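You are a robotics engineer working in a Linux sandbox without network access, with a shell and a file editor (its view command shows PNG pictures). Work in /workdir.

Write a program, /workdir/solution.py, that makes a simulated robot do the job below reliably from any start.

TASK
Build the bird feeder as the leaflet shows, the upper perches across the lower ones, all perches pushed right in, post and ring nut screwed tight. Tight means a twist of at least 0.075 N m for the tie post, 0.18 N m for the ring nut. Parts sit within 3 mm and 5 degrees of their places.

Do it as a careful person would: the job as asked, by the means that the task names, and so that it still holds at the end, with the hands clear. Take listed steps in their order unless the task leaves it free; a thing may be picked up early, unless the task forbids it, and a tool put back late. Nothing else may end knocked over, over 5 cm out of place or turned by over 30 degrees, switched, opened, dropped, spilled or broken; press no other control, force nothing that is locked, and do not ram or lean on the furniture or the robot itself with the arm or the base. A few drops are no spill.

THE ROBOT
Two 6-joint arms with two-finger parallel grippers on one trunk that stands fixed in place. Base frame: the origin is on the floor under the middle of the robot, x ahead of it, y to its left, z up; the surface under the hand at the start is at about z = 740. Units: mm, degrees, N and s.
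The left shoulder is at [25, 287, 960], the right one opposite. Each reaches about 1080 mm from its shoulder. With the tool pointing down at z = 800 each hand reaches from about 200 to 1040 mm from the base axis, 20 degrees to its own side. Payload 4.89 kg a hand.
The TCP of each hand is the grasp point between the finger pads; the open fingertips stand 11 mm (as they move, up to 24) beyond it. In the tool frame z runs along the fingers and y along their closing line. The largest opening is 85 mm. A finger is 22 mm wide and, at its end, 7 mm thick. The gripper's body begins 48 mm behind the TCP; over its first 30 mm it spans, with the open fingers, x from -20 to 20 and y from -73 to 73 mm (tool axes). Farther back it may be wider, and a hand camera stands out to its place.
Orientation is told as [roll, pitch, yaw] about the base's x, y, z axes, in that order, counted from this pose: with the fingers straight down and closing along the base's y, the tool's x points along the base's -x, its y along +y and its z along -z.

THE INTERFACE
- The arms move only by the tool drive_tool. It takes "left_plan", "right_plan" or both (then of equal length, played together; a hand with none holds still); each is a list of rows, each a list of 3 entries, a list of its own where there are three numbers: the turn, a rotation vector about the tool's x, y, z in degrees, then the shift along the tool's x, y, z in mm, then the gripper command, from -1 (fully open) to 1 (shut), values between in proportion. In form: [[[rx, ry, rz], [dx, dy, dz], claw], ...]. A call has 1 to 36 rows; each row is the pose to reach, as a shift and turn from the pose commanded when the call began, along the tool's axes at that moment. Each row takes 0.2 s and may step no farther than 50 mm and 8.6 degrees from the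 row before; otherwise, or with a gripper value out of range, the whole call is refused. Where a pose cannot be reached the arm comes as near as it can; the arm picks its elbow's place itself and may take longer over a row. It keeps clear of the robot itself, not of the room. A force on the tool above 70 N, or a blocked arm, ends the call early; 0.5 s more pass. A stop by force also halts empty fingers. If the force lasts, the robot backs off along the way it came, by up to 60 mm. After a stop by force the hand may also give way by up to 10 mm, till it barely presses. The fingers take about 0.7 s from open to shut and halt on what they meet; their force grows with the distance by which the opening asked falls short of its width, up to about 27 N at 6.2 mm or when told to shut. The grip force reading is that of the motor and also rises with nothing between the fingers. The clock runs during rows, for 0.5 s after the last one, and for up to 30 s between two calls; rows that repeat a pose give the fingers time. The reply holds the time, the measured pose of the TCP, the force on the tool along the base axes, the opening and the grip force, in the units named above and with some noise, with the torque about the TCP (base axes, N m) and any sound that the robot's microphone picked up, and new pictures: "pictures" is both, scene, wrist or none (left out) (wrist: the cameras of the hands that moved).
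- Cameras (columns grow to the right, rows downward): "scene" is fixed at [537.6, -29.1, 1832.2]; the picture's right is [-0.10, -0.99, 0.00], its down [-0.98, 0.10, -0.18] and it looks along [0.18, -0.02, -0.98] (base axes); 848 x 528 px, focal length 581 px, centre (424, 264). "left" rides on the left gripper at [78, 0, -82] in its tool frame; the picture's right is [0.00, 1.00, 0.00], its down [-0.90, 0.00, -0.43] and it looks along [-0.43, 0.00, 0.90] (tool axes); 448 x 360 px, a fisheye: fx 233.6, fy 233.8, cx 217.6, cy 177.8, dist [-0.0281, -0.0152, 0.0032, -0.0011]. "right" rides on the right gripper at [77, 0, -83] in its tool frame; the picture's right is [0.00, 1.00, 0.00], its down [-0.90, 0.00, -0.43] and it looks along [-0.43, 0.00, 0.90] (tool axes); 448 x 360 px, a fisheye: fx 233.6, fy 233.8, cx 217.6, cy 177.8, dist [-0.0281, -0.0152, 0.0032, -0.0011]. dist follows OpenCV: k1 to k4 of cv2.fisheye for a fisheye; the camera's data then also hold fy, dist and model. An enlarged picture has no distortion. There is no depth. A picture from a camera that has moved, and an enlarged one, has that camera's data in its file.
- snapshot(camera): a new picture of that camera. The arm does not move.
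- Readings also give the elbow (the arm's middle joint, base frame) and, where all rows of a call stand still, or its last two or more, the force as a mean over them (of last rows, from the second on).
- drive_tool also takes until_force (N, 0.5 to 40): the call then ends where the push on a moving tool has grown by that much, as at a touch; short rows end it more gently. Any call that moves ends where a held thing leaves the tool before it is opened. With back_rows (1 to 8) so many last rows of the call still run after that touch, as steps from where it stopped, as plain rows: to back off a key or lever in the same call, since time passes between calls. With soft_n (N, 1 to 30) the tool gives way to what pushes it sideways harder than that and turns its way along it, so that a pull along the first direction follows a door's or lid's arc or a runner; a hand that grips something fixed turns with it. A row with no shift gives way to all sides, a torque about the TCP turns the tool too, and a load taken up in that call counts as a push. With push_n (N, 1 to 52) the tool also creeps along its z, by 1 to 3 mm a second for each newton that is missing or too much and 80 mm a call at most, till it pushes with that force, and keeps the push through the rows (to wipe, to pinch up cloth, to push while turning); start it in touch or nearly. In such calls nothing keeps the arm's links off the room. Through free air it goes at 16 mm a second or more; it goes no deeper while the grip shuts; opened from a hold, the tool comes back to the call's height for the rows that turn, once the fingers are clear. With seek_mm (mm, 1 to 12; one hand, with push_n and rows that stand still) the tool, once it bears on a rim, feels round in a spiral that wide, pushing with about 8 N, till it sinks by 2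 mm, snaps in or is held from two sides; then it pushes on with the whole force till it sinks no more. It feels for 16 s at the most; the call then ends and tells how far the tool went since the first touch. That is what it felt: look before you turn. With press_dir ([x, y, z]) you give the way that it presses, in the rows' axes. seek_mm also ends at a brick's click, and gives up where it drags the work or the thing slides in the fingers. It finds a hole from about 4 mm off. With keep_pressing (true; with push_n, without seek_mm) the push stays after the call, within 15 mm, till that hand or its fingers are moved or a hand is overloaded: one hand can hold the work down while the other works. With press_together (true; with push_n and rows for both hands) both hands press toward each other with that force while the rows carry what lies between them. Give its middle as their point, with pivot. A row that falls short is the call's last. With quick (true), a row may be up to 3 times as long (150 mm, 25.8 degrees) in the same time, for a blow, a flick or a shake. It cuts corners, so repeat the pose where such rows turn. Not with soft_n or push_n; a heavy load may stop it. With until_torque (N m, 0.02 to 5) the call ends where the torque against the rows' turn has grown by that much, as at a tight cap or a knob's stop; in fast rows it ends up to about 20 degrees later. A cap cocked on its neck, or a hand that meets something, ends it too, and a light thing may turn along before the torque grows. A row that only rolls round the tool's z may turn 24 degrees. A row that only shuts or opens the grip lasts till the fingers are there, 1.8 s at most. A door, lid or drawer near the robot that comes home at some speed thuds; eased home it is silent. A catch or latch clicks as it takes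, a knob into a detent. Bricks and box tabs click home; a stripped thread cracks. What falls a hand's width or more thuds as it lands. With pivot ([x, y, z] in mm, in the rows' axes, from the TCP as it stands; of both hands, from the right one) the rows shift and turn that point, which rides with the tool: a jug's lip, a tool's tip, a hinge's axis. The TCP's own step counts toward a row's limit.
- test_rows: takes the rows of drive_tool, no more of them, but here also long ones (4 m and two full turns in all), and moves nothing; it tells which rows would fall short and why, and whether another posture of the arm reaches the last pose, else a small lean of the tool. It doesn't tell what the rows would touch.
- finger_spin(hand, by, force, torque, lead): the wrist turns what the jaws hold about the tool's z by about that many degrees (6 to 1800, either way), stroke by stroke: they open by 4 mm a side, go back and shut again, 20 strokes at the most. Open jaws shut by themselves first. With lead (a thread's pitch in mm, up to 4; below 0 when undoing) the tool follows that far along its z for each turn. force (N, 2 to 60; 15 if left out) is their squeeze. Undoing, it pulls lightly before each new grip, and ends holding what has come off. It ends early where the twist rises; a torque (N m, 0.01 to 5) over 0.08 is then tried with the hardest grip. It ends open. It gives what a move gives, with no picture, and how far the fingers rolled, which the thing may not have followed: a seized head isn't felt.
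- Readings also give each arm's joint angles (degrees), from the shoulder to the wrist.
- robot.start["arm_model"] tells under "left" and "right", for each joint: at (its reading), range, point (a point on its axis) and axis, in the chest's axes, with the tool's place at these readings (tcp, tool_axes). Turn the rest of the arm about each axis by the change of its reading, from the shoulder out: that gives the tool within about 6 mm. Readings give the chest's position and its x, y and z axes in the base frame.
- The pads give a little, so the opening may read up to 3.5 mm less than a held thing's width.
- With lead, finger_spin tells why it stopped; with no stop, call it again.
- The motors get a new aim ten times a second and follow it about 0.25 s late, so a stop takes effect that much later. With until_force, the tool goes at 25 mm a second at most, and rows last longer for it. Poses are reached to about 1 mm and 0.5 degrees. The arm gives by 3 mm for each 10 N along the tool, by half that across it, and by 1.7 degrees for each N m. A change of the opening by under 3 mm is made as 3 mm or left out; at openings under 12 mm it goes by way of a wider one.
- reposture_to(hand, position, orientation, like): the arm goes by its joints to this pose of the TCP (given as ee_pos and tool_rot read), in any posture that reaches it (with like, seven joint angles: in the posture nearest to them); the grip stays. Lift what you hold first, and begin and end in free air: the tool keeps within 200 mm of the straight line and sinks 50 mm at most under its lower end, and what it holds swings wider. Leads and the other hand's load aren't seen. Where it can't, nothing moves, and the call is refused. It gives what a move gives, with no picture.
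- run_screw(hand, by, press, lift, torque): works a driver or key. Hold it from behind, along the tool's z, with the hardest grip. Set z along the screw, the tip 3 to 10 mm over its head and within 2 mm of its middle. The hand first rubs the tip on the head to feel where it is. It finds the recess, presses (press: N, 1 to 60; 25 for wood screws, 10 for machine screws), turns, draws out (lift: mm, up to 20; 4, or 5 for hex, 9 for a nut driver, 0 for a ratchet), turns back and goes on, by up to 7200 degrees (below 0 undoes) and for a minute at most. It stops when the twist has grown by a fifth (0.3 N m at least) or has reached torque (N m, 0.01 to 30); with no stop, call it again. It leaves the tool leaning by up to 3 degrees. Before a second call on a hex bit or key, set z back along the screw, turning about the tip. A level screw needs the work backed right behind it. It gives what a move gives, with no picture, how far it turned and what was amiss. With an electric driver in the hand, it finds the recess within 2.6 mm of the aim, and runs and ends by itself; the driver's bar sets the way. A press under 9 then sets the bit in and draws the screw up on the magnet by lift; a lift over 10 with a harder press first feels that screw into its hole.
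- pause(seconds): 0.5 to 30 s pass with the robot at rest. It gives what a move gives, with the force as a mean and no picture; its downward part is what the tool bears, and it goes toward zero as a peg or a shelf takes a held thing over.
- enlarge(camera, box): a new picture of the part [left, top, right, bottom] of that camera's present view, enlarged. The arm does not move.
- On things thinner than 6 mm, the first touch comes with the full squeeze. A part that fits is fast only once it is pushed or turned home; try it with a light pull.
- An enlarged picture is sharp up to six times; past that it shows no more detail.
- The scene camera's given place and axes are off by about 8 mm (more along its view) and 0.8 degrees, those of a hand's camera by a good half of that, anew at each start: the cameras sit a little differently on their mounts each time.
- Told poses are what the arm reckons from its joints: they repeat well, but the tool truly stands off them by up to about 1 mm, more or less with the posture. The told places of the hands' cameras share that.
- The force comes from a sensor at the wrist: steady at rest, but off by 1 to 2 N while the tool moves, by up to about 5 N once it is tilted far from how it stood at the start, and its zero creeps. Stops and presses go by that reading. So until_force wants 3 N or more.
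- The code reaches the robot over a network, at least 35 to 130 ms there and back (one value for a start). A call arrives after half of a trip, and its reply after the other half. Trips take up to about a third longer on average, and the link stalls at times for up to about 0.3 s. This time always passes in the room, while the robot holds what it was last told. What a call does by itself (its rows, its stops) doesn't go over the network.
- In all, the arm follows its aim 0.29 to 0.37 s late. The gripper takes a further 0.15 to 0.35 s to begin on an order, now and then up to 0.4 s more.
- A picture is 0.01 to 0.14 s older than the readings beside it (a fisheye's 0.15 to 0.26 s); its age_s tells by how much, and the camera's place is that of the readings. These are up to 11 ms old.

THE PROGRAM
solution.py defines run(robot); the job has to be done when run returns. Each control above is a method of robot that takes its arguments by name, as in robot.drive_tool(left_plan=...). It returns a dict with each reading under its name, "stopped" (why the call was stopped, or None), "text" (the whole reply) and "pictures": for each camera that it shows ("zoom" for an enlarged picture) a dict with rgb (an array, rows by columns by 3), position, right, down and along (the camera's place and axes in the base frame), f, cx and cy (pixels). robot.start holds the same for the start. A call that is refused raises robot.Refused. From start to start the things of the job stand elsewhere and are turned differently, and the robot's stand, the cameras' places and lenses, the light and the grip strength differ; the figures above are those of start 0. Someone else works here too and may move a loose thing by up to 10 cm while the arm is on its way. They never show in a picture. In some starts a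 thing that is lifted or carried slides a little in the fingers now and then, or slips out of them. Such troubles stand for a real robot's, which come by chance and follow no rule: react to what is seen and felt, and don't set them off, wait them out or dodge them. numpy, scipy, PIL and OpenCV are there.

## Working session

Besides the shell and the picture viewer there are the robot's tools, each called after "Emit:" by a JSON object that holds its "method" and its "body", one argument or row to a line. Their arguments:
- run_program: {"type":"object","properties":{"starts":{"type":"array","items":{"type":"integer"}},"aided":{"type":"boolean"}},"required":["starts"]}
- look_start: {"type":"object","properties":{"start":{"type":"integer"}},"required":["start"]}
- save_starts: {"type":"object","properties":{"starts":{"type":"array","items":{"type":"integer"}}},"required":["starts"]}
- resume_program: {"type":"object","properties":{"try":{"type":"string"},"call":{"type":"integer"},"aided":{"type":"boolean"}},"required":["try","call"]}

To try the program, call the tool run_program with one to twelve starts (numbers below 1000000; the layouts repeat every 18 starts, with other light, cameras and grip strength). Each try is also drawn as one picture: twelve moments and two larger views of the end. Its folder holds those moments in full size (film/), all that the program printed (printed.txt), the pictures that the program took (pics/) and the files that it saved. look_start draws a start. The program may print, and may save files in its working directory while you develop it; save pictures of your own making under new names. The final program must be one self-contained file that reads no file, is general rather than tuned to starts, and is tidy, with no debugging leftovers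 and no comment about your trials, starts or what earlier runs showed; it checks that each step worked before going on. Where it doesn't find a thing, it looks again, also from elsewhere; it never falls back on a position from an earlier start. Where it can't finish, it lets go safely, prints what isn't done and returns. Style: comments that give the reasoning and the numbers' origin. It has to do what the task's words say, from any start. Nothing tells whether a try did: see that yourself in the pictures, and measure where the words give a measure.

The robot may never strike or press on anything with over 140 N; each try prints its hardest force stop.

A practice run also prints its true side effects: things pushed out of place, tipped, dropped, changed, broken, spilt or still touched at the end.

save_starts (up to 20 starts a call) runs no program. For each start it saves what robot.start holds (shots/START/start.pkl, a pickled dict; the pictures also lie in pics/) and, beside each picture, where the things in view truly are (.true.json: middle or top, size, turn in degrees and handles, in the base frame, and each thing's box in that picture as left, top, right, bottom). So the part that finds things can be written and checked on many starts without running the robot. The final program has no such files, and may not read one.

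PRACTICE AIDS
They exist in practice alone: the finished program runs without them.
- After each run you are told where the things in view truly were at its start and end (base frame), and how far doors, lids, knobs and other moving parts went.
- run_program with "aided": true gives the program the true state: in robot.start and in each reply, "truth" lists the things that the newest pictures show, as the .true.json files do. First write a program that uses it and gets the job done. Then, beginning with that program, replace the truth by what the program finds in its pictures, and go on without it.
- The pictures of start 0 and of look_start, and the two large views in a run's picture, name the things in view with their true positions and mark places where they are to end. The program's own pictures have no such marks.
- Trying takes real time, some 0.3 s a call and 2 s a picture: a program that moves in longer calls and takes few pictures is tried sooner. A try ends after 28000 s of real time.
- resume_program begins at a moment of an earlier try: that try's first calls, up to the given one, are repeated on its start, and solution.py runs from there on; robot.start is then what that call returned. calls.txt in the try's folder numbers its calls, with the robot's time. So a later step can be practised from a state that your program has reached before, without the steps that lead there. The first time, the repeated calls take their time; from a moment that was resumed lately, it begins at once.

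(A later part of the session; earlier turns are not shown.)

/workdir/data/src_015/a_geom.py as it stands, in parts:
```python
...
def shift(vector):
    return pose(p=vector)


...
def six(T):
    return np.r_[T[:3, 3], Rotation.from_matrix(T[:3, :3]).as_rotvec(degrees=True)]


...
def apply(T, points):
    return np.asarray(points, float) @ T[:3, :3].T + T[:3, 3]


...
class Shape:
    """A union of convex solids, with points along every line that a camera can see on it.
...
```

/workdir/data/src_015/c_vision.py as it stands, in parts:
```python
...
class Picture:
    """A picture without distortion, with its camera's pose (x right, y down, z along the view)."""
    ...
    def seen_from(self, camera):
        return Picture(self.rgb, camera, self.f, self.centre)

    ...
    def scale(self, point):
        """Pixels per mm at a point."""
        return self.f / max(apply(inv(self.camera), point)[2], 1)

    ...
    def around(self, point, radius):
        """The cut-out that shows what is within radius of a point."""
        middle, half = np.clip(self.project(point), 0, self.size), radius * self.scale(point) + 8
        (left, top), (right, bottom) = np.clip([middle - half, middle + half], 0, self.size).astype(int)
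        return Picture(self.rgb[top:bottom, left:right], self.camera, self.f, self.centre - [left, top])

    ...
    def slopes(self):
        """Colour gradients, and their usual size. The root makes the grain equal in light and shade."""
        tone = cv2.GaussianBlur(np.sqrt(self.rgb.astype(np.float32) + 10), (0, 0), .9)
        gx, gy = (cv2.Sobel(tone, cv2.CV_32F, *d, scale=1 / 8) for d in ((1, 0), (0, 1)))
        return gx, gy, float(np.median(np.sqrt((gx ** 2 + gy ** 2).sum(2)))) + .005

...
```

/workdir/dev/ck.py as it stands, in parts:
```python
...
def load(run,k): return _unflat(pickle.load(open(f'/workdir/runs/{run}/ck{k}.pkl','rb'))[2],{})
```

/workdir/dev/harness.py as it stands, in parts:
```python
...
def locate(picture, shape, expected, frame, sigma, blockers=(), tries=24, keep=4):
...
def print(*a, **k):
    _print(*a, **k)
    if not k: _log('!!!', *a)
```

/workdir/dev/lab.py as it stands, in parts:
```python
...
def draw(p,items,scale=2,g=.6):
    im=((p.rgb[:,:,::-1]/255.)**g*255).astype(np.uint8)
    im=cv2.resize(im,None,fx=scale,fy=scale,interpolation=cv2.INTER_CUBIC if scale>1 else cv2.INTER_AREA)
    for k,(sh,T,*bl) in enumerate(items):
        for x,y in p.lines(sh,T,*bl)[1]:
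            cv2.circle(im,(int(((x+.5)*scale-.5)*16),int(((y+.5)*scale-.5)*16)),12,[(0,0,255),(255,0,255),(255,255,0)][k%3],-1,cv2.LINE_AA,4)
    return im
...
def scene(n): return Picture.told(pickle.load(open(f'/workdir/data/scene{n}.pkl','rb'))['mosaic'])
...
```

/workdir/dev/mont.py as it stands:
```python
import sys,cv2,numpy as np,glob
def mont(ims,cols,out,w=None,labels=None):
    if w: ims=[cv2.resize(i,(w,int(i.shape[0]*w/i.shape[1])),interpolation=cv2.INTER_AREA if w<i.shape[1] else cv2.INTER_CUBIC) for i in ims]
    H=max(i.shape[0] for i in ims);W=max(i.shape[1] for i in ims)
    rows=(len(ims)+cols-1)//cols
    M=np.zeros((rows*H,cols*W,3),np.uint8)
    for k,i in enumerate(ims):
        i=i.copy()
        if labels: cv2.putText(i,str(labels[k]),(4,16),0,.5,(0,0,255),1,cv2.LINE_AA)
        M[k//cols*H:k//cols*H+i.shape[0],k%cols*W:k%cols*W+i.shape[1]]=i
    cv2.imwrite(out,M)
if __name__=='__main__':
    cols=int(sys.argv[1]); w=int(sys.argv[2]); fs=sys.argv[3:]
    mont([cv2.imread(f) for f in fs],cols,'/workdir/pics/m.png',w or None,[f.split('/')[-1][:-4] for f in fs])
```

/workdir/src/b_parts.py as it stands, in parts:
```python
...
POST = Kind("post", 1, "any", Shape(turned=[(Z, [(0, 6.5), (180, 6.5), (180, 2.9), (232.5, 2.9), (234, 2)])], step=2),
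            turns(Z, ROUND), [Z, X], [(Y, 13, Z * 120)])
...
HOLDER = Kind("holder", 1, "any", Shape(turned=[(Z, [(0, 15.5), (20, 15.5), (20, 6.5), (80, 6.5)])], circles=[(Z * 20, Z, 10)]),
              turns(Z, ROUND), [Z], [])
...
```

View /workdir/runs/018_start38/film.png

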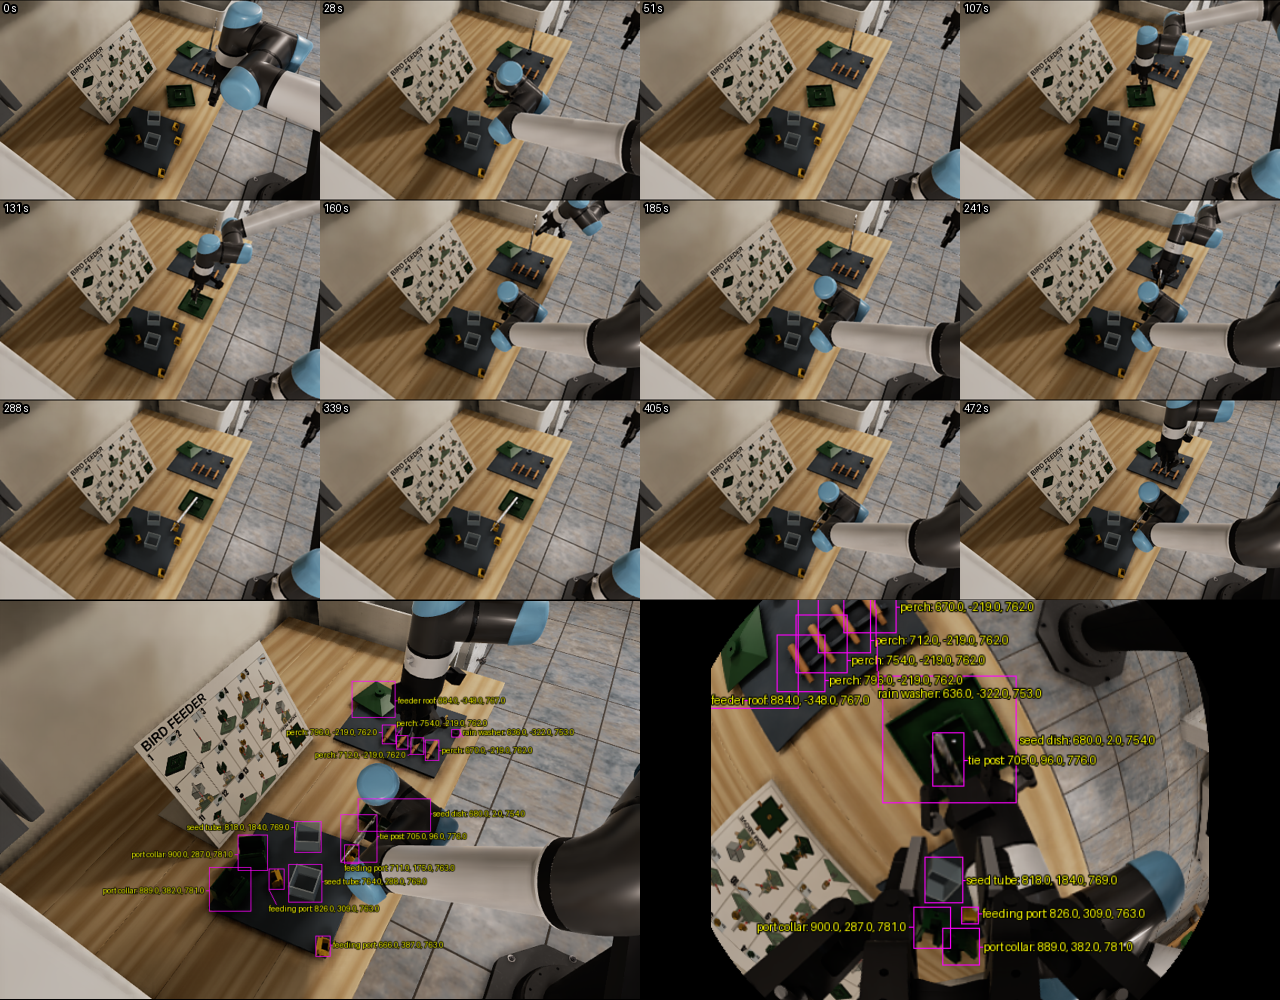

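```bash
cd /workdir; ls runs/018_start38/fits | grep jpg | sed -n 12,32p | tr '\n' ' '; python3 dev/mont.py 4 400 runs/018_start38/fits/{0063_feeder,0092_feeder,0098_post,0104_post}.jpg $(ls runs/018_start37/fits/*{feeder,post}.jpg | sort | head -4); for s in 36 37 45; do W=170 ./lg 018_start$s 2 2 | grep -E "fit (feeder|post)|left|check|finger_spin"; done; grep -E "recognised holder" runs/018_start*/log.txt | head -12
```

```text
0053_dish.jpg 0057_dish.jpg 0063_feeder.jpg 0085_collar.jpg 0085_perch.jpg 0085_port.jpg 0085_ringnut.jpg 0085_roof.jpg 0085_tube.jpg 0085_washer.jpg 0087_dish.jpg 0092_feeder.jpg 0098_post.jpg 0099_dish.jpg 0100_dish.jpg 0104_post.jpg 0105_dish.jpg 0110_post.jpg 0111_dish.jpg 0118_dish.jpg 0143_collar.jpg  #62 fit feeder 0.56 n273 at [774.4 -401. 789.5] moved [-2.6 1. 2.3 0.9 0.2 -0.9]
 #62 fit feeder 0.55 n273 at [774.7 -401.1 789.1] moved [-0.1 0. 0.1 0. -0. -0.3]
 #68 fit post 0.47 n151 at [687.4 -68.1 899.7] moved [-0. 0.2 0. -0.1 0. 0. ] vs truth [-0.6 -3.1 0.7]
 #68 fit post 0.50 n151 at [687.2 -67.8 900.4] moved [-0.7 0.4 -0.5 0.2 -1.2 0. ] vs truth [-0.8 -2.8 1.4]
 left 11.7 8
 #74 fit post 0.47 n151 at [686.8 -69.2 890.3] moved [-0. 0.3 0. -0.1 -0. 0.1] vs truth [-1.2 -3.2 0.3]
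 #74 fit post 0.49 n151 at [686.7 -69.6 890.8] moved [0.1 0.1 -0.7 0. -1. 0. ] vs truth [-1.3 -3.6 0.8]
 left 3.3 8
 #86 251s r finger_spin {'hand': 'right', 'by': 1800, 'force': 20, 'torque': 0.11, 'lead': 1} p[687.7 -69.1 944.2] r[0. 0. -135.] F[-0.4 -0.7 0.3] g19.6 fingers rolled: 1
 #87 296s r finger_spin {'hand': 'right', 'by': 1800, 'force': 20, 'torque': 0.11, 'lead': 1} p[687.8 -68.9 943. ] r[0. -1. 8.] F[-0.2 -0.4 0.1] g19.6 fingers rolled: 382
 #93 fit post 0.53 n265 at [686.8 -67.5 873.3] moved [0.4 0.2 -0.1 0.1 0. -0. ] vs truth [-1.2 1.5 0.3]
 #93 fit post 0.55 n254 at [686.8 -67.5 873.2] moved [0.4 0.2 -0.2 0.1 0. -0. ] vs truth [-1.2 1.5 0.2]
 #93 fit post 0.53 n268 at [685.6 -67.7 873.3] moved [0.4 0.6 -0.1 0.7 0.2 -0.2] vs truth [-2.4 1.3 0.3]
 check post [(0.53, array([0.4, 0.2, -0.1, 0.1, 0. , -0. ])), (0.55, array([0.4, 0.2, -0.2, 0.1, 0. , -0. ])), (0.53, array([0.4, 0.6, -0.1, 0.7, 0.2, -0.2]))]
 #62 fit feeder 0.59 n272 at [819.9 -330.2 789.5] moved [-0.2 -0.6 1.6 0.7 -0.1 -0.6]
 #62 fit feeder 0.58 n272 at [820.4 -330.2 789.1] moved [-0. -0. 0.1 0. -0.1 -0.1]
 #68 fit post 0.51 n144 at [735. 11.4 900.7] moved [-0.1 0.5 0. -0.3 -0.2 0.2] vs truth [1. -3.6 -0.3]
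 #68 fit post 0.52 n144 at [734.9 12.2 900.3] moved [-0.5 0.6 0.7 -0.2 -0. 0.3] vs truth [0.9 -2.8 -0.7]
 left 6.0 8
 #80 234s r finger_spin {'hand': 'right', 'by': 1800, 'force': 20, 'torque': 0.11, 'lead': 1} p[737.6 11.6 943.4] r[0. 0. -130.] F[-0.2 -0.2 -0.2] g19.6 fingers rolled: 1
 #81 279s r finger_spin {'hand': 'right', 'by': 1800, 'force': 20, 'torque': 0.11, 'lead': 1} p[737.7 11.4 942. ] r[-0. -0. 25.] F[0. -0.7 -0.2] g19.6 fingers rolled: 380
 #87 fit post 0.53 n262 at [737.3 10.9 872.4] moved [0.1 0.1 -0. 0.1 0. 0. ] vs truth [1.3 -1.1 -0.6]
 #87 fit post 0.53 n262 at [737.3 10.9 872.4] moved [0.1 0.1 -0. 0.1 0. 0. ] vs truth [1.3 -1.1 -0.6]
 #87 fit post 0.53 n264 at [736.6 10.6 872.1] moved [0.1 0.1 -0.3 0.5 0.2 0.1] vs truth [0.6 -1.4 -0.9]
 check post [(0.53, array([0.1, 0.1, -0. , 0.1, 0. , 0. ])), (0.53, array([0.1, 0.1, -0. , 0.1, 0. , 0. ])), (0.53, array([0.1, 0.1, -0.3, 0.5, 0.2, 0.1]))]
 #62 fit feeder 0.48 n273 at [872.3 -373.6 789.4] moved [-2.4 0.1 1.2 0.4 0.2 -0.4]
 #62 fit feeder 0.47 n273 at [872.5 -373.6 789. ] moved [-0.1 -0. 0. 0. -0. -0.1]
 #68 fit post 0.48 n150 at [787.8 -30.1 898.5] moved [-0.1 0.8 0. -0.3 -0.5 0.2] vs truth [-1.2 -1.1 0.5]
 #68 fit post 0.52 n152 at [787.6 -28.4 898.5] moved [-1.5 1. 0.8 -0.3 -0.1 0.1] vs truth [-1.4 0.6 0.5]
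 left 4.5 8
 #80 229s r finger_spin {'hand': 'right', 'by': 1800, 'force': 20, 'torque': 0.11, 'lead': 1} p[787.7 -31.6 945.5] r[0. -0. -135.] F[0.2 0.2 -0.3] g19.6 fingers rolled: 1
 #81 273s r finger_spin {'hand': 'right', 'by': 1800, 'force': 20, 'torque': 0.11, 'lead': 1} p[787.8 -31.3 945.3] r[-0. -0. 17.] F[-0.2 0.1 -0.4] g19.6 fingers rolled: 3
 #87 fit post 0.52 n276 at [786. -31.6 873.5] moved [0.4 0.2 0. 0.1 0.1 0. ] vs truth [-2. 0.4 0.5]
 #87 fit post 0.52 n276 at [786. -31.6 873.5] moved [0.4 0.2 0. 0. 0.1 0. ] vs truth [-2. 0.4 0.5]
 #87 fit post 0.53 n270 at [785.4 -31.8 873.2] moved [0.4 0.1 -0.3 0.4 0.3 0. ] vs truth [-2.6 0.2 0.2]
 check post [(0.52, array([0.4, 0.2, 0. , 0.1, 0.1, 0. ])), (0.52, array([0.4, 0.2, 0. , 0. , 0.1, 0. ])), (0.53, array([0.4, 0.1, -0.3, 0.4, 0.3, 0. ]))]
runs/018_start36/log.txt:  recognised holder 0.59 at [ 777.3 -413.7  787.5] up [ 0. -0.  1.]
runs/018_start36/log.txt:  recognised holder 0.59 at [ 777.  -402.   787.2] up [ 0. -0.  1.]
runs/018_start37/log.txt:  recognised holder 0.51 at [ 819.6 -333.3  787.9] up [ 0. -0.  1.]
runs/018_start37/log.txt:  recognised holder 0.51 at [ 820.1 -329.6  787.9] up [ 0. -0.  1.]
runs/018_start38/log.txt:  recognised holder 0.47 at [ 777.7 -398.5  788.3] up [ 0. -0.  1.]
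runs/018_start38/log.txt:  recognised holder 0.34 at [ 717.4 -659.   784.9] up [ 0. -0.  1.]
runs/018_start38/log.txt:  recognised holder 0.35 at [ 717.5 -659.5  784.6] up [ 0. -0.  1.]
runs/018_start38/log.txt:  recognised holder 0.46 at [ 778.4 -401.1  786.2] up [ 0. -0.  1.]
runs/018_start38/log.txt:  recognised holder 0.47 at [ 769.3 -379.9  788.3] up [ 0. -0.  1.]
runs/018_start38/log.txt:  recognised holder 0.34 at [ 706.7 -639.5  786.8] up [-0.   0.3  1. ]
runs/018_start38/log.txt:  recognised holder 0.35 at [ 706.8 -640.   786.5] up [-0.   0.3  1. ]
runs/018_start38/log.txt:  recognised holder 0.34 at [ 706.7 -639.1  787.1] up [-0.   0.3  1. ]
```

View /workdir/pics/m.png

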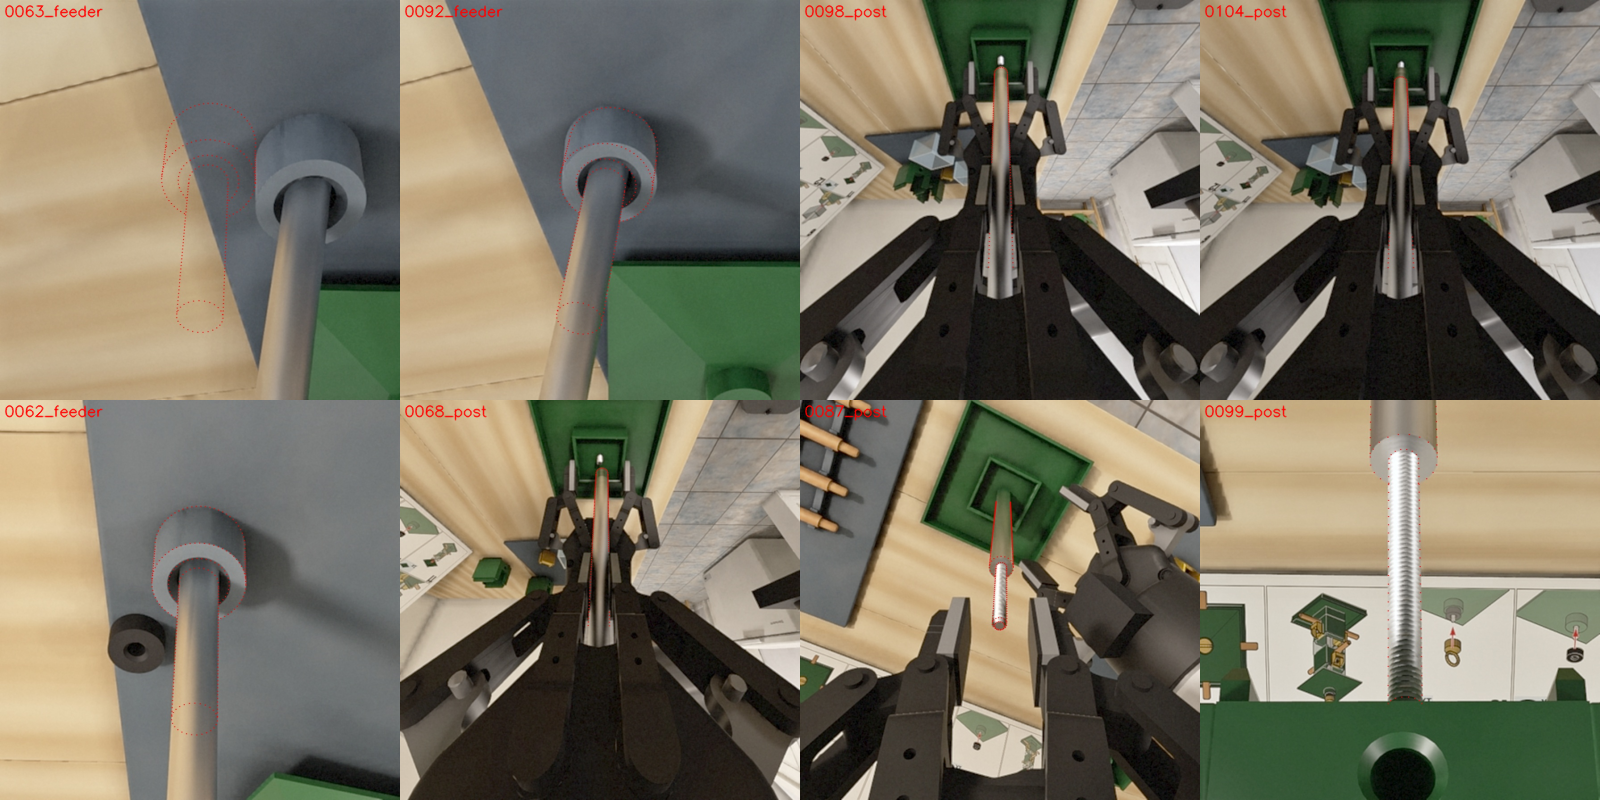

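```bash
cd /workdir; grep -nE "holder|===|recognised post" runs/018_start38/log.txt | head -20; cd dev; cat > t1.py <<'E'
from lab import *
d=pickle.load(open('../runs/018_start38/fits/0092_feeder.pkl','rb'))
p=Picture(d['rgb'],d['camera'],d['f'],d['centre'])
print(d['expected'],d['sigma'],d['frame'])
for sg in ([4,4,4,4,4,4],[4,4,.5,.3,.3,2],[6,6,3,.3,.3,2]):
  for tries in (16,40):
    E=shift([770.2,-381.2,749]); f=locate(p,HOLDER.shape,E,shift(apply(E,HOLDER.shape.middle)),sg,[],tries,3); print(sg,f.score,six(f.pose))
E
python3 t1.py
```

```text
1:=== 0 first look call 0 sim 0s real 0s
12:  recognised holder 0.47 at [ 777.7 -398.5  788.3] up [ 0. -0.  1.]
13:  recognised holder 0.34 at [ 717.4 -659.   784.9] up [ 0. -0.  1.]
14:  recognised holder 0.35 at [ 717.5 -659.5  784.6] up [ 0. -0.  1.]
15:  recognised holder 0.46 at [ 778.4 -401.1  786.2] up [ 0. -0.  1.]
57:  recognised holder 0.47 at [ 769.3 -379.9  788.3] up [ 0. -0.  1.]
58:  recognised holder 0.34 at [ 706.7 -639.5  786.8] up [-0.   0.3  1. ]
59:  recognised holder 0.35 at [ 706.8 -640.   786.5] up [-0.   0.3  1. ]
60:  recognised holder 0.34 at [ 706.7 -639.1  787.1] up [-0.   0.3  1. ]
61:  recognised holder 0.46 at [ 769.9 -382.3  786.3] up [ 0. -0.  1.]
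62:  recognised holder 0.49 at [ 777.6 -413.2  759.8] up [ 0. -0.  1.]
66:=== 1 dish call 41 sim 71s real 148s
81:=== 2 post call 53 sim 131s real 214s
121:  recognised holder 0.45 at [ 770.2 -381.2  787.1] up [-0. -0.  1.]
122:  recognised holder 0.34 at [ 706.7 -639.5  786.8] up [-0.   0.3  1. ]
123:  recognised holder 0.34 at [ 706.8 -640.   786.5] up [-0.   0.3  1. ]
124:  recognised holder 0.34 at [ 706.7 -639.1  787.1] up [-0.   0.3  1. ]
125:  recognised holder 0.44 at [ 769.9 -380.   788.1] up [-0. -0.  1.]
[[   1.     -0.      0.01  769.65]
 [   0.      1.      0.01 -381.71]
 [  -0.01   -0.01    1.    747.12]
 [   0.      0.      0.      1.  ]] [4, 4, 4, 4, 4, 4] [[   1.      0.      0.    770.18]
 [   0.      1.      0.   -381.22]
 [   0.      0.      1.    787.11]
 [   0.      0.      0.      1.  ]]
[4, 4, 4, 4, 4, 4] 0.2910341316534083 [ 769.51 -378.45  750.37    0.75   -0.72    0.  ]
[4, 4, 4, 4, 4, 4] 0.2910341316534083 [ 769.51 -378.45  750.37    0.75   -0.72    0.  ]
[4, 4, 0.5, 0.3, 0.3, 2] 0.27847724041907784 [ 770.23 -378.77  749.17   -0.01    0.     -0.02]
[4, 4, 0.5, 0.3, 0.3, 2] 0.27847724041907784 [ 770.23 -378.77  749.17   -0.01    0.     -0.02]
[6, 6, 3, 0.3, 0.3, 2] 0.30244103140472045 [ 769.54 -378.6   750.24   -0.     -0.01   -0.17]
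[6, 6, 3, 0.3, 0.3, 2] 0.30244103140472045 [ 769.54 -378.6   750.24   -0.     -0.01   -0.17]
```

```bash
cd /workdir/dev; cat > t1.py <<'E'
from lab import *
ims=[]
for f_,E in (('../runs/018_start38/fits/0092_feeder.pkl',shift([769.6,-378.6,749])),('../runs/018_start37/fits/0062_feeder.pkl',None),('../runs/018_start45/fits/0062_feeder.pkl',None),('../runs/018_start36/fits/0062_feeder.pkl',None)):
    d=pickle.load(open(f_,'rb')); p=Picture(d['rgb'],d['camera'],d['f'],d['centre'])
    E=d['pose'] if E is None else E
    f=locate(p,HOLDER.shape,E,shift(apply(E,HOLDER.shape.middle)),[2,2,.5,.3,.3,2]); print(f.score,p.slopes[2],p.size,p.scale(E[:3,3]))
    ims.append(cv2.resize(draw(p,[(HOLDER.shape,f.pose)],3)[150:950,250:1050],(700,700)))
cv2.imwrite('../pics/m.png',np.vstack([np.hstack(ims[:2]),np.hstack(ims[2:])]))
E
python3 t1.py
```

```text
0.27948241158199894 0.06565856665372849 [448 448] 3.2569814291139094
0.5797194828729125 0.060726941674947736 [448 448] 3.2444497272532558
0.4715326916938879 0.0938926386833191 [448 448] 3.250360060428713
0.5517455302783939 0.05289147898554802 [448 448] 3.1883235493282274
```

View /workdir/pics/m.png

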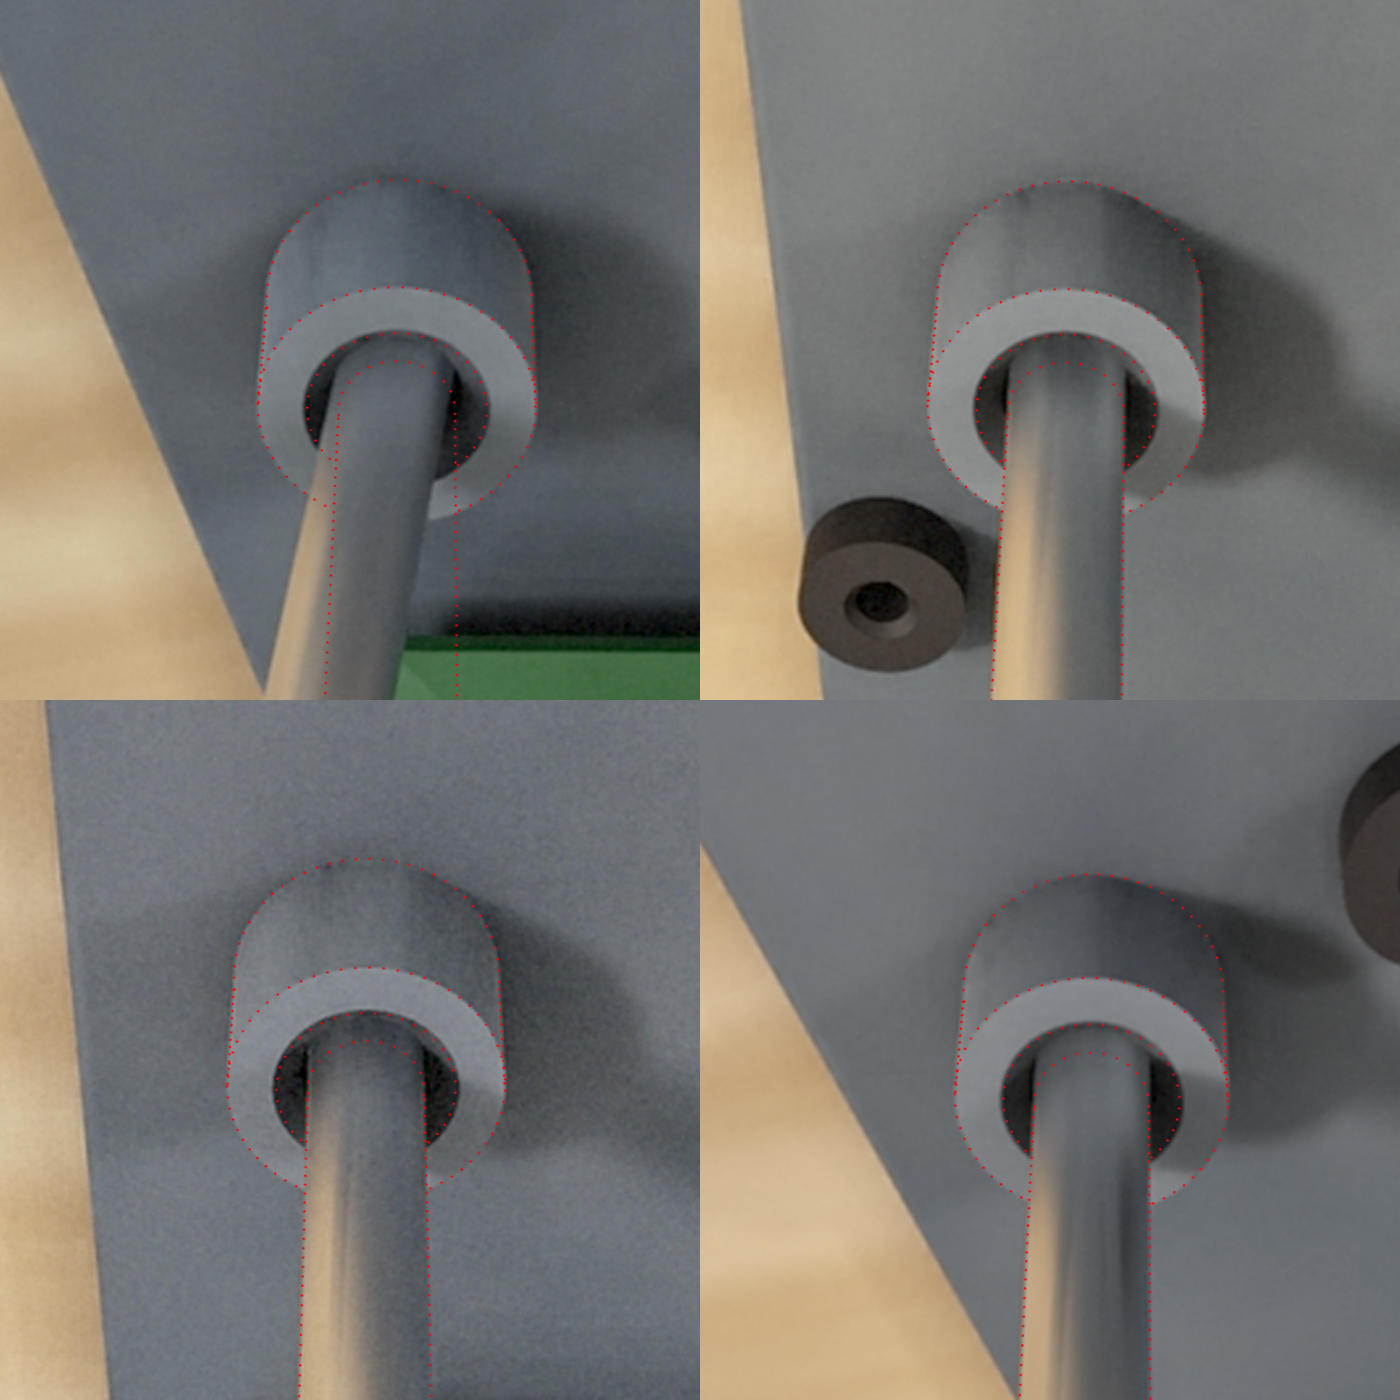

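```bash
cd /workdir/dev; sed -n '/^def scene/,/^def /p;/^def runmosaic/,/^def /p' lab.py | head -30; ls ../data | tr '\n' ' '; cat > t1.py <<'E'
from lab import *
RING=Shape(turned=[(Z,[(0,15.5),(20,15.5)])],circles=[(Z*20,Z,10)],step=1)
P=pickle.load(open('../data/poses.pkl','rb')); ims=[]
for n in range(18):
    p=scene(n).seen_from(P[n][0]); F=pickle.load(open(f'../data/found{n}.pkl','rb'))
    T=[T for nm,T in F if nm in('holder','post')]
    if not T: print(n,'none'); continue
    T=T[0]; near=p.around(apply(T,Z*110),95)
    ims.append(cv2.resize(draw(near,[(POST.shape,shift(T[:3,3]))],1),(300,300)))
cv2.imwrite('../pics/m.png',np.vstack([np.hstack((ims+[ims[0]*0]*6)[k:k+6]) for k in (0,6,12)]))
E
python3 t1.py
```

```text
def scene(n): return Picture.told(pickle.load(open(f'/workdir/data/scene{n}.pkl','rb'))['mosaic'])
def runpic(run,stem):
def runmosaic(run,k=0):
    st=sorted(f[:-5] for f in os.listdir(f'/workdir/runs/{run}/pics') if f.endswith('zoom.json'))
    sc=[s for s in st if json.load(open(f'/workdir/runs/{run}/pics/{s}.json'))['position'][2]>1300][16*k:16*k+16]
    t=[runpic(run,s) for s in sc]
    return Picture.told({**t[0][0],'rgb':np.vstack([np.hstack([x[1] for x in t[4*j:4*j+4]]) for j in range(4)])})
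found0.pkl found1.pkl found10.pkl found11.pkl found12.pkl found13.pkl found14.pkl found15.pkl found16.pkl found17.pkl found2.pkl found3.pkl found4.pkl found5.pkl found6.pkl found7.pkl found8.pkl found9.pkl poses.pkl scene0.pkl scene1.pkl scene10.pkl scene11.pkl scene12.pkl scene13.pkl scene14.pkl scene15.pkl scene16.pkl scene17.pkl scene2.pkl scene3.pkl scene4.pkl scene5.pkl scene6.pkl scene7.pkl scene8.pkl scene9.pkl src_015 
```

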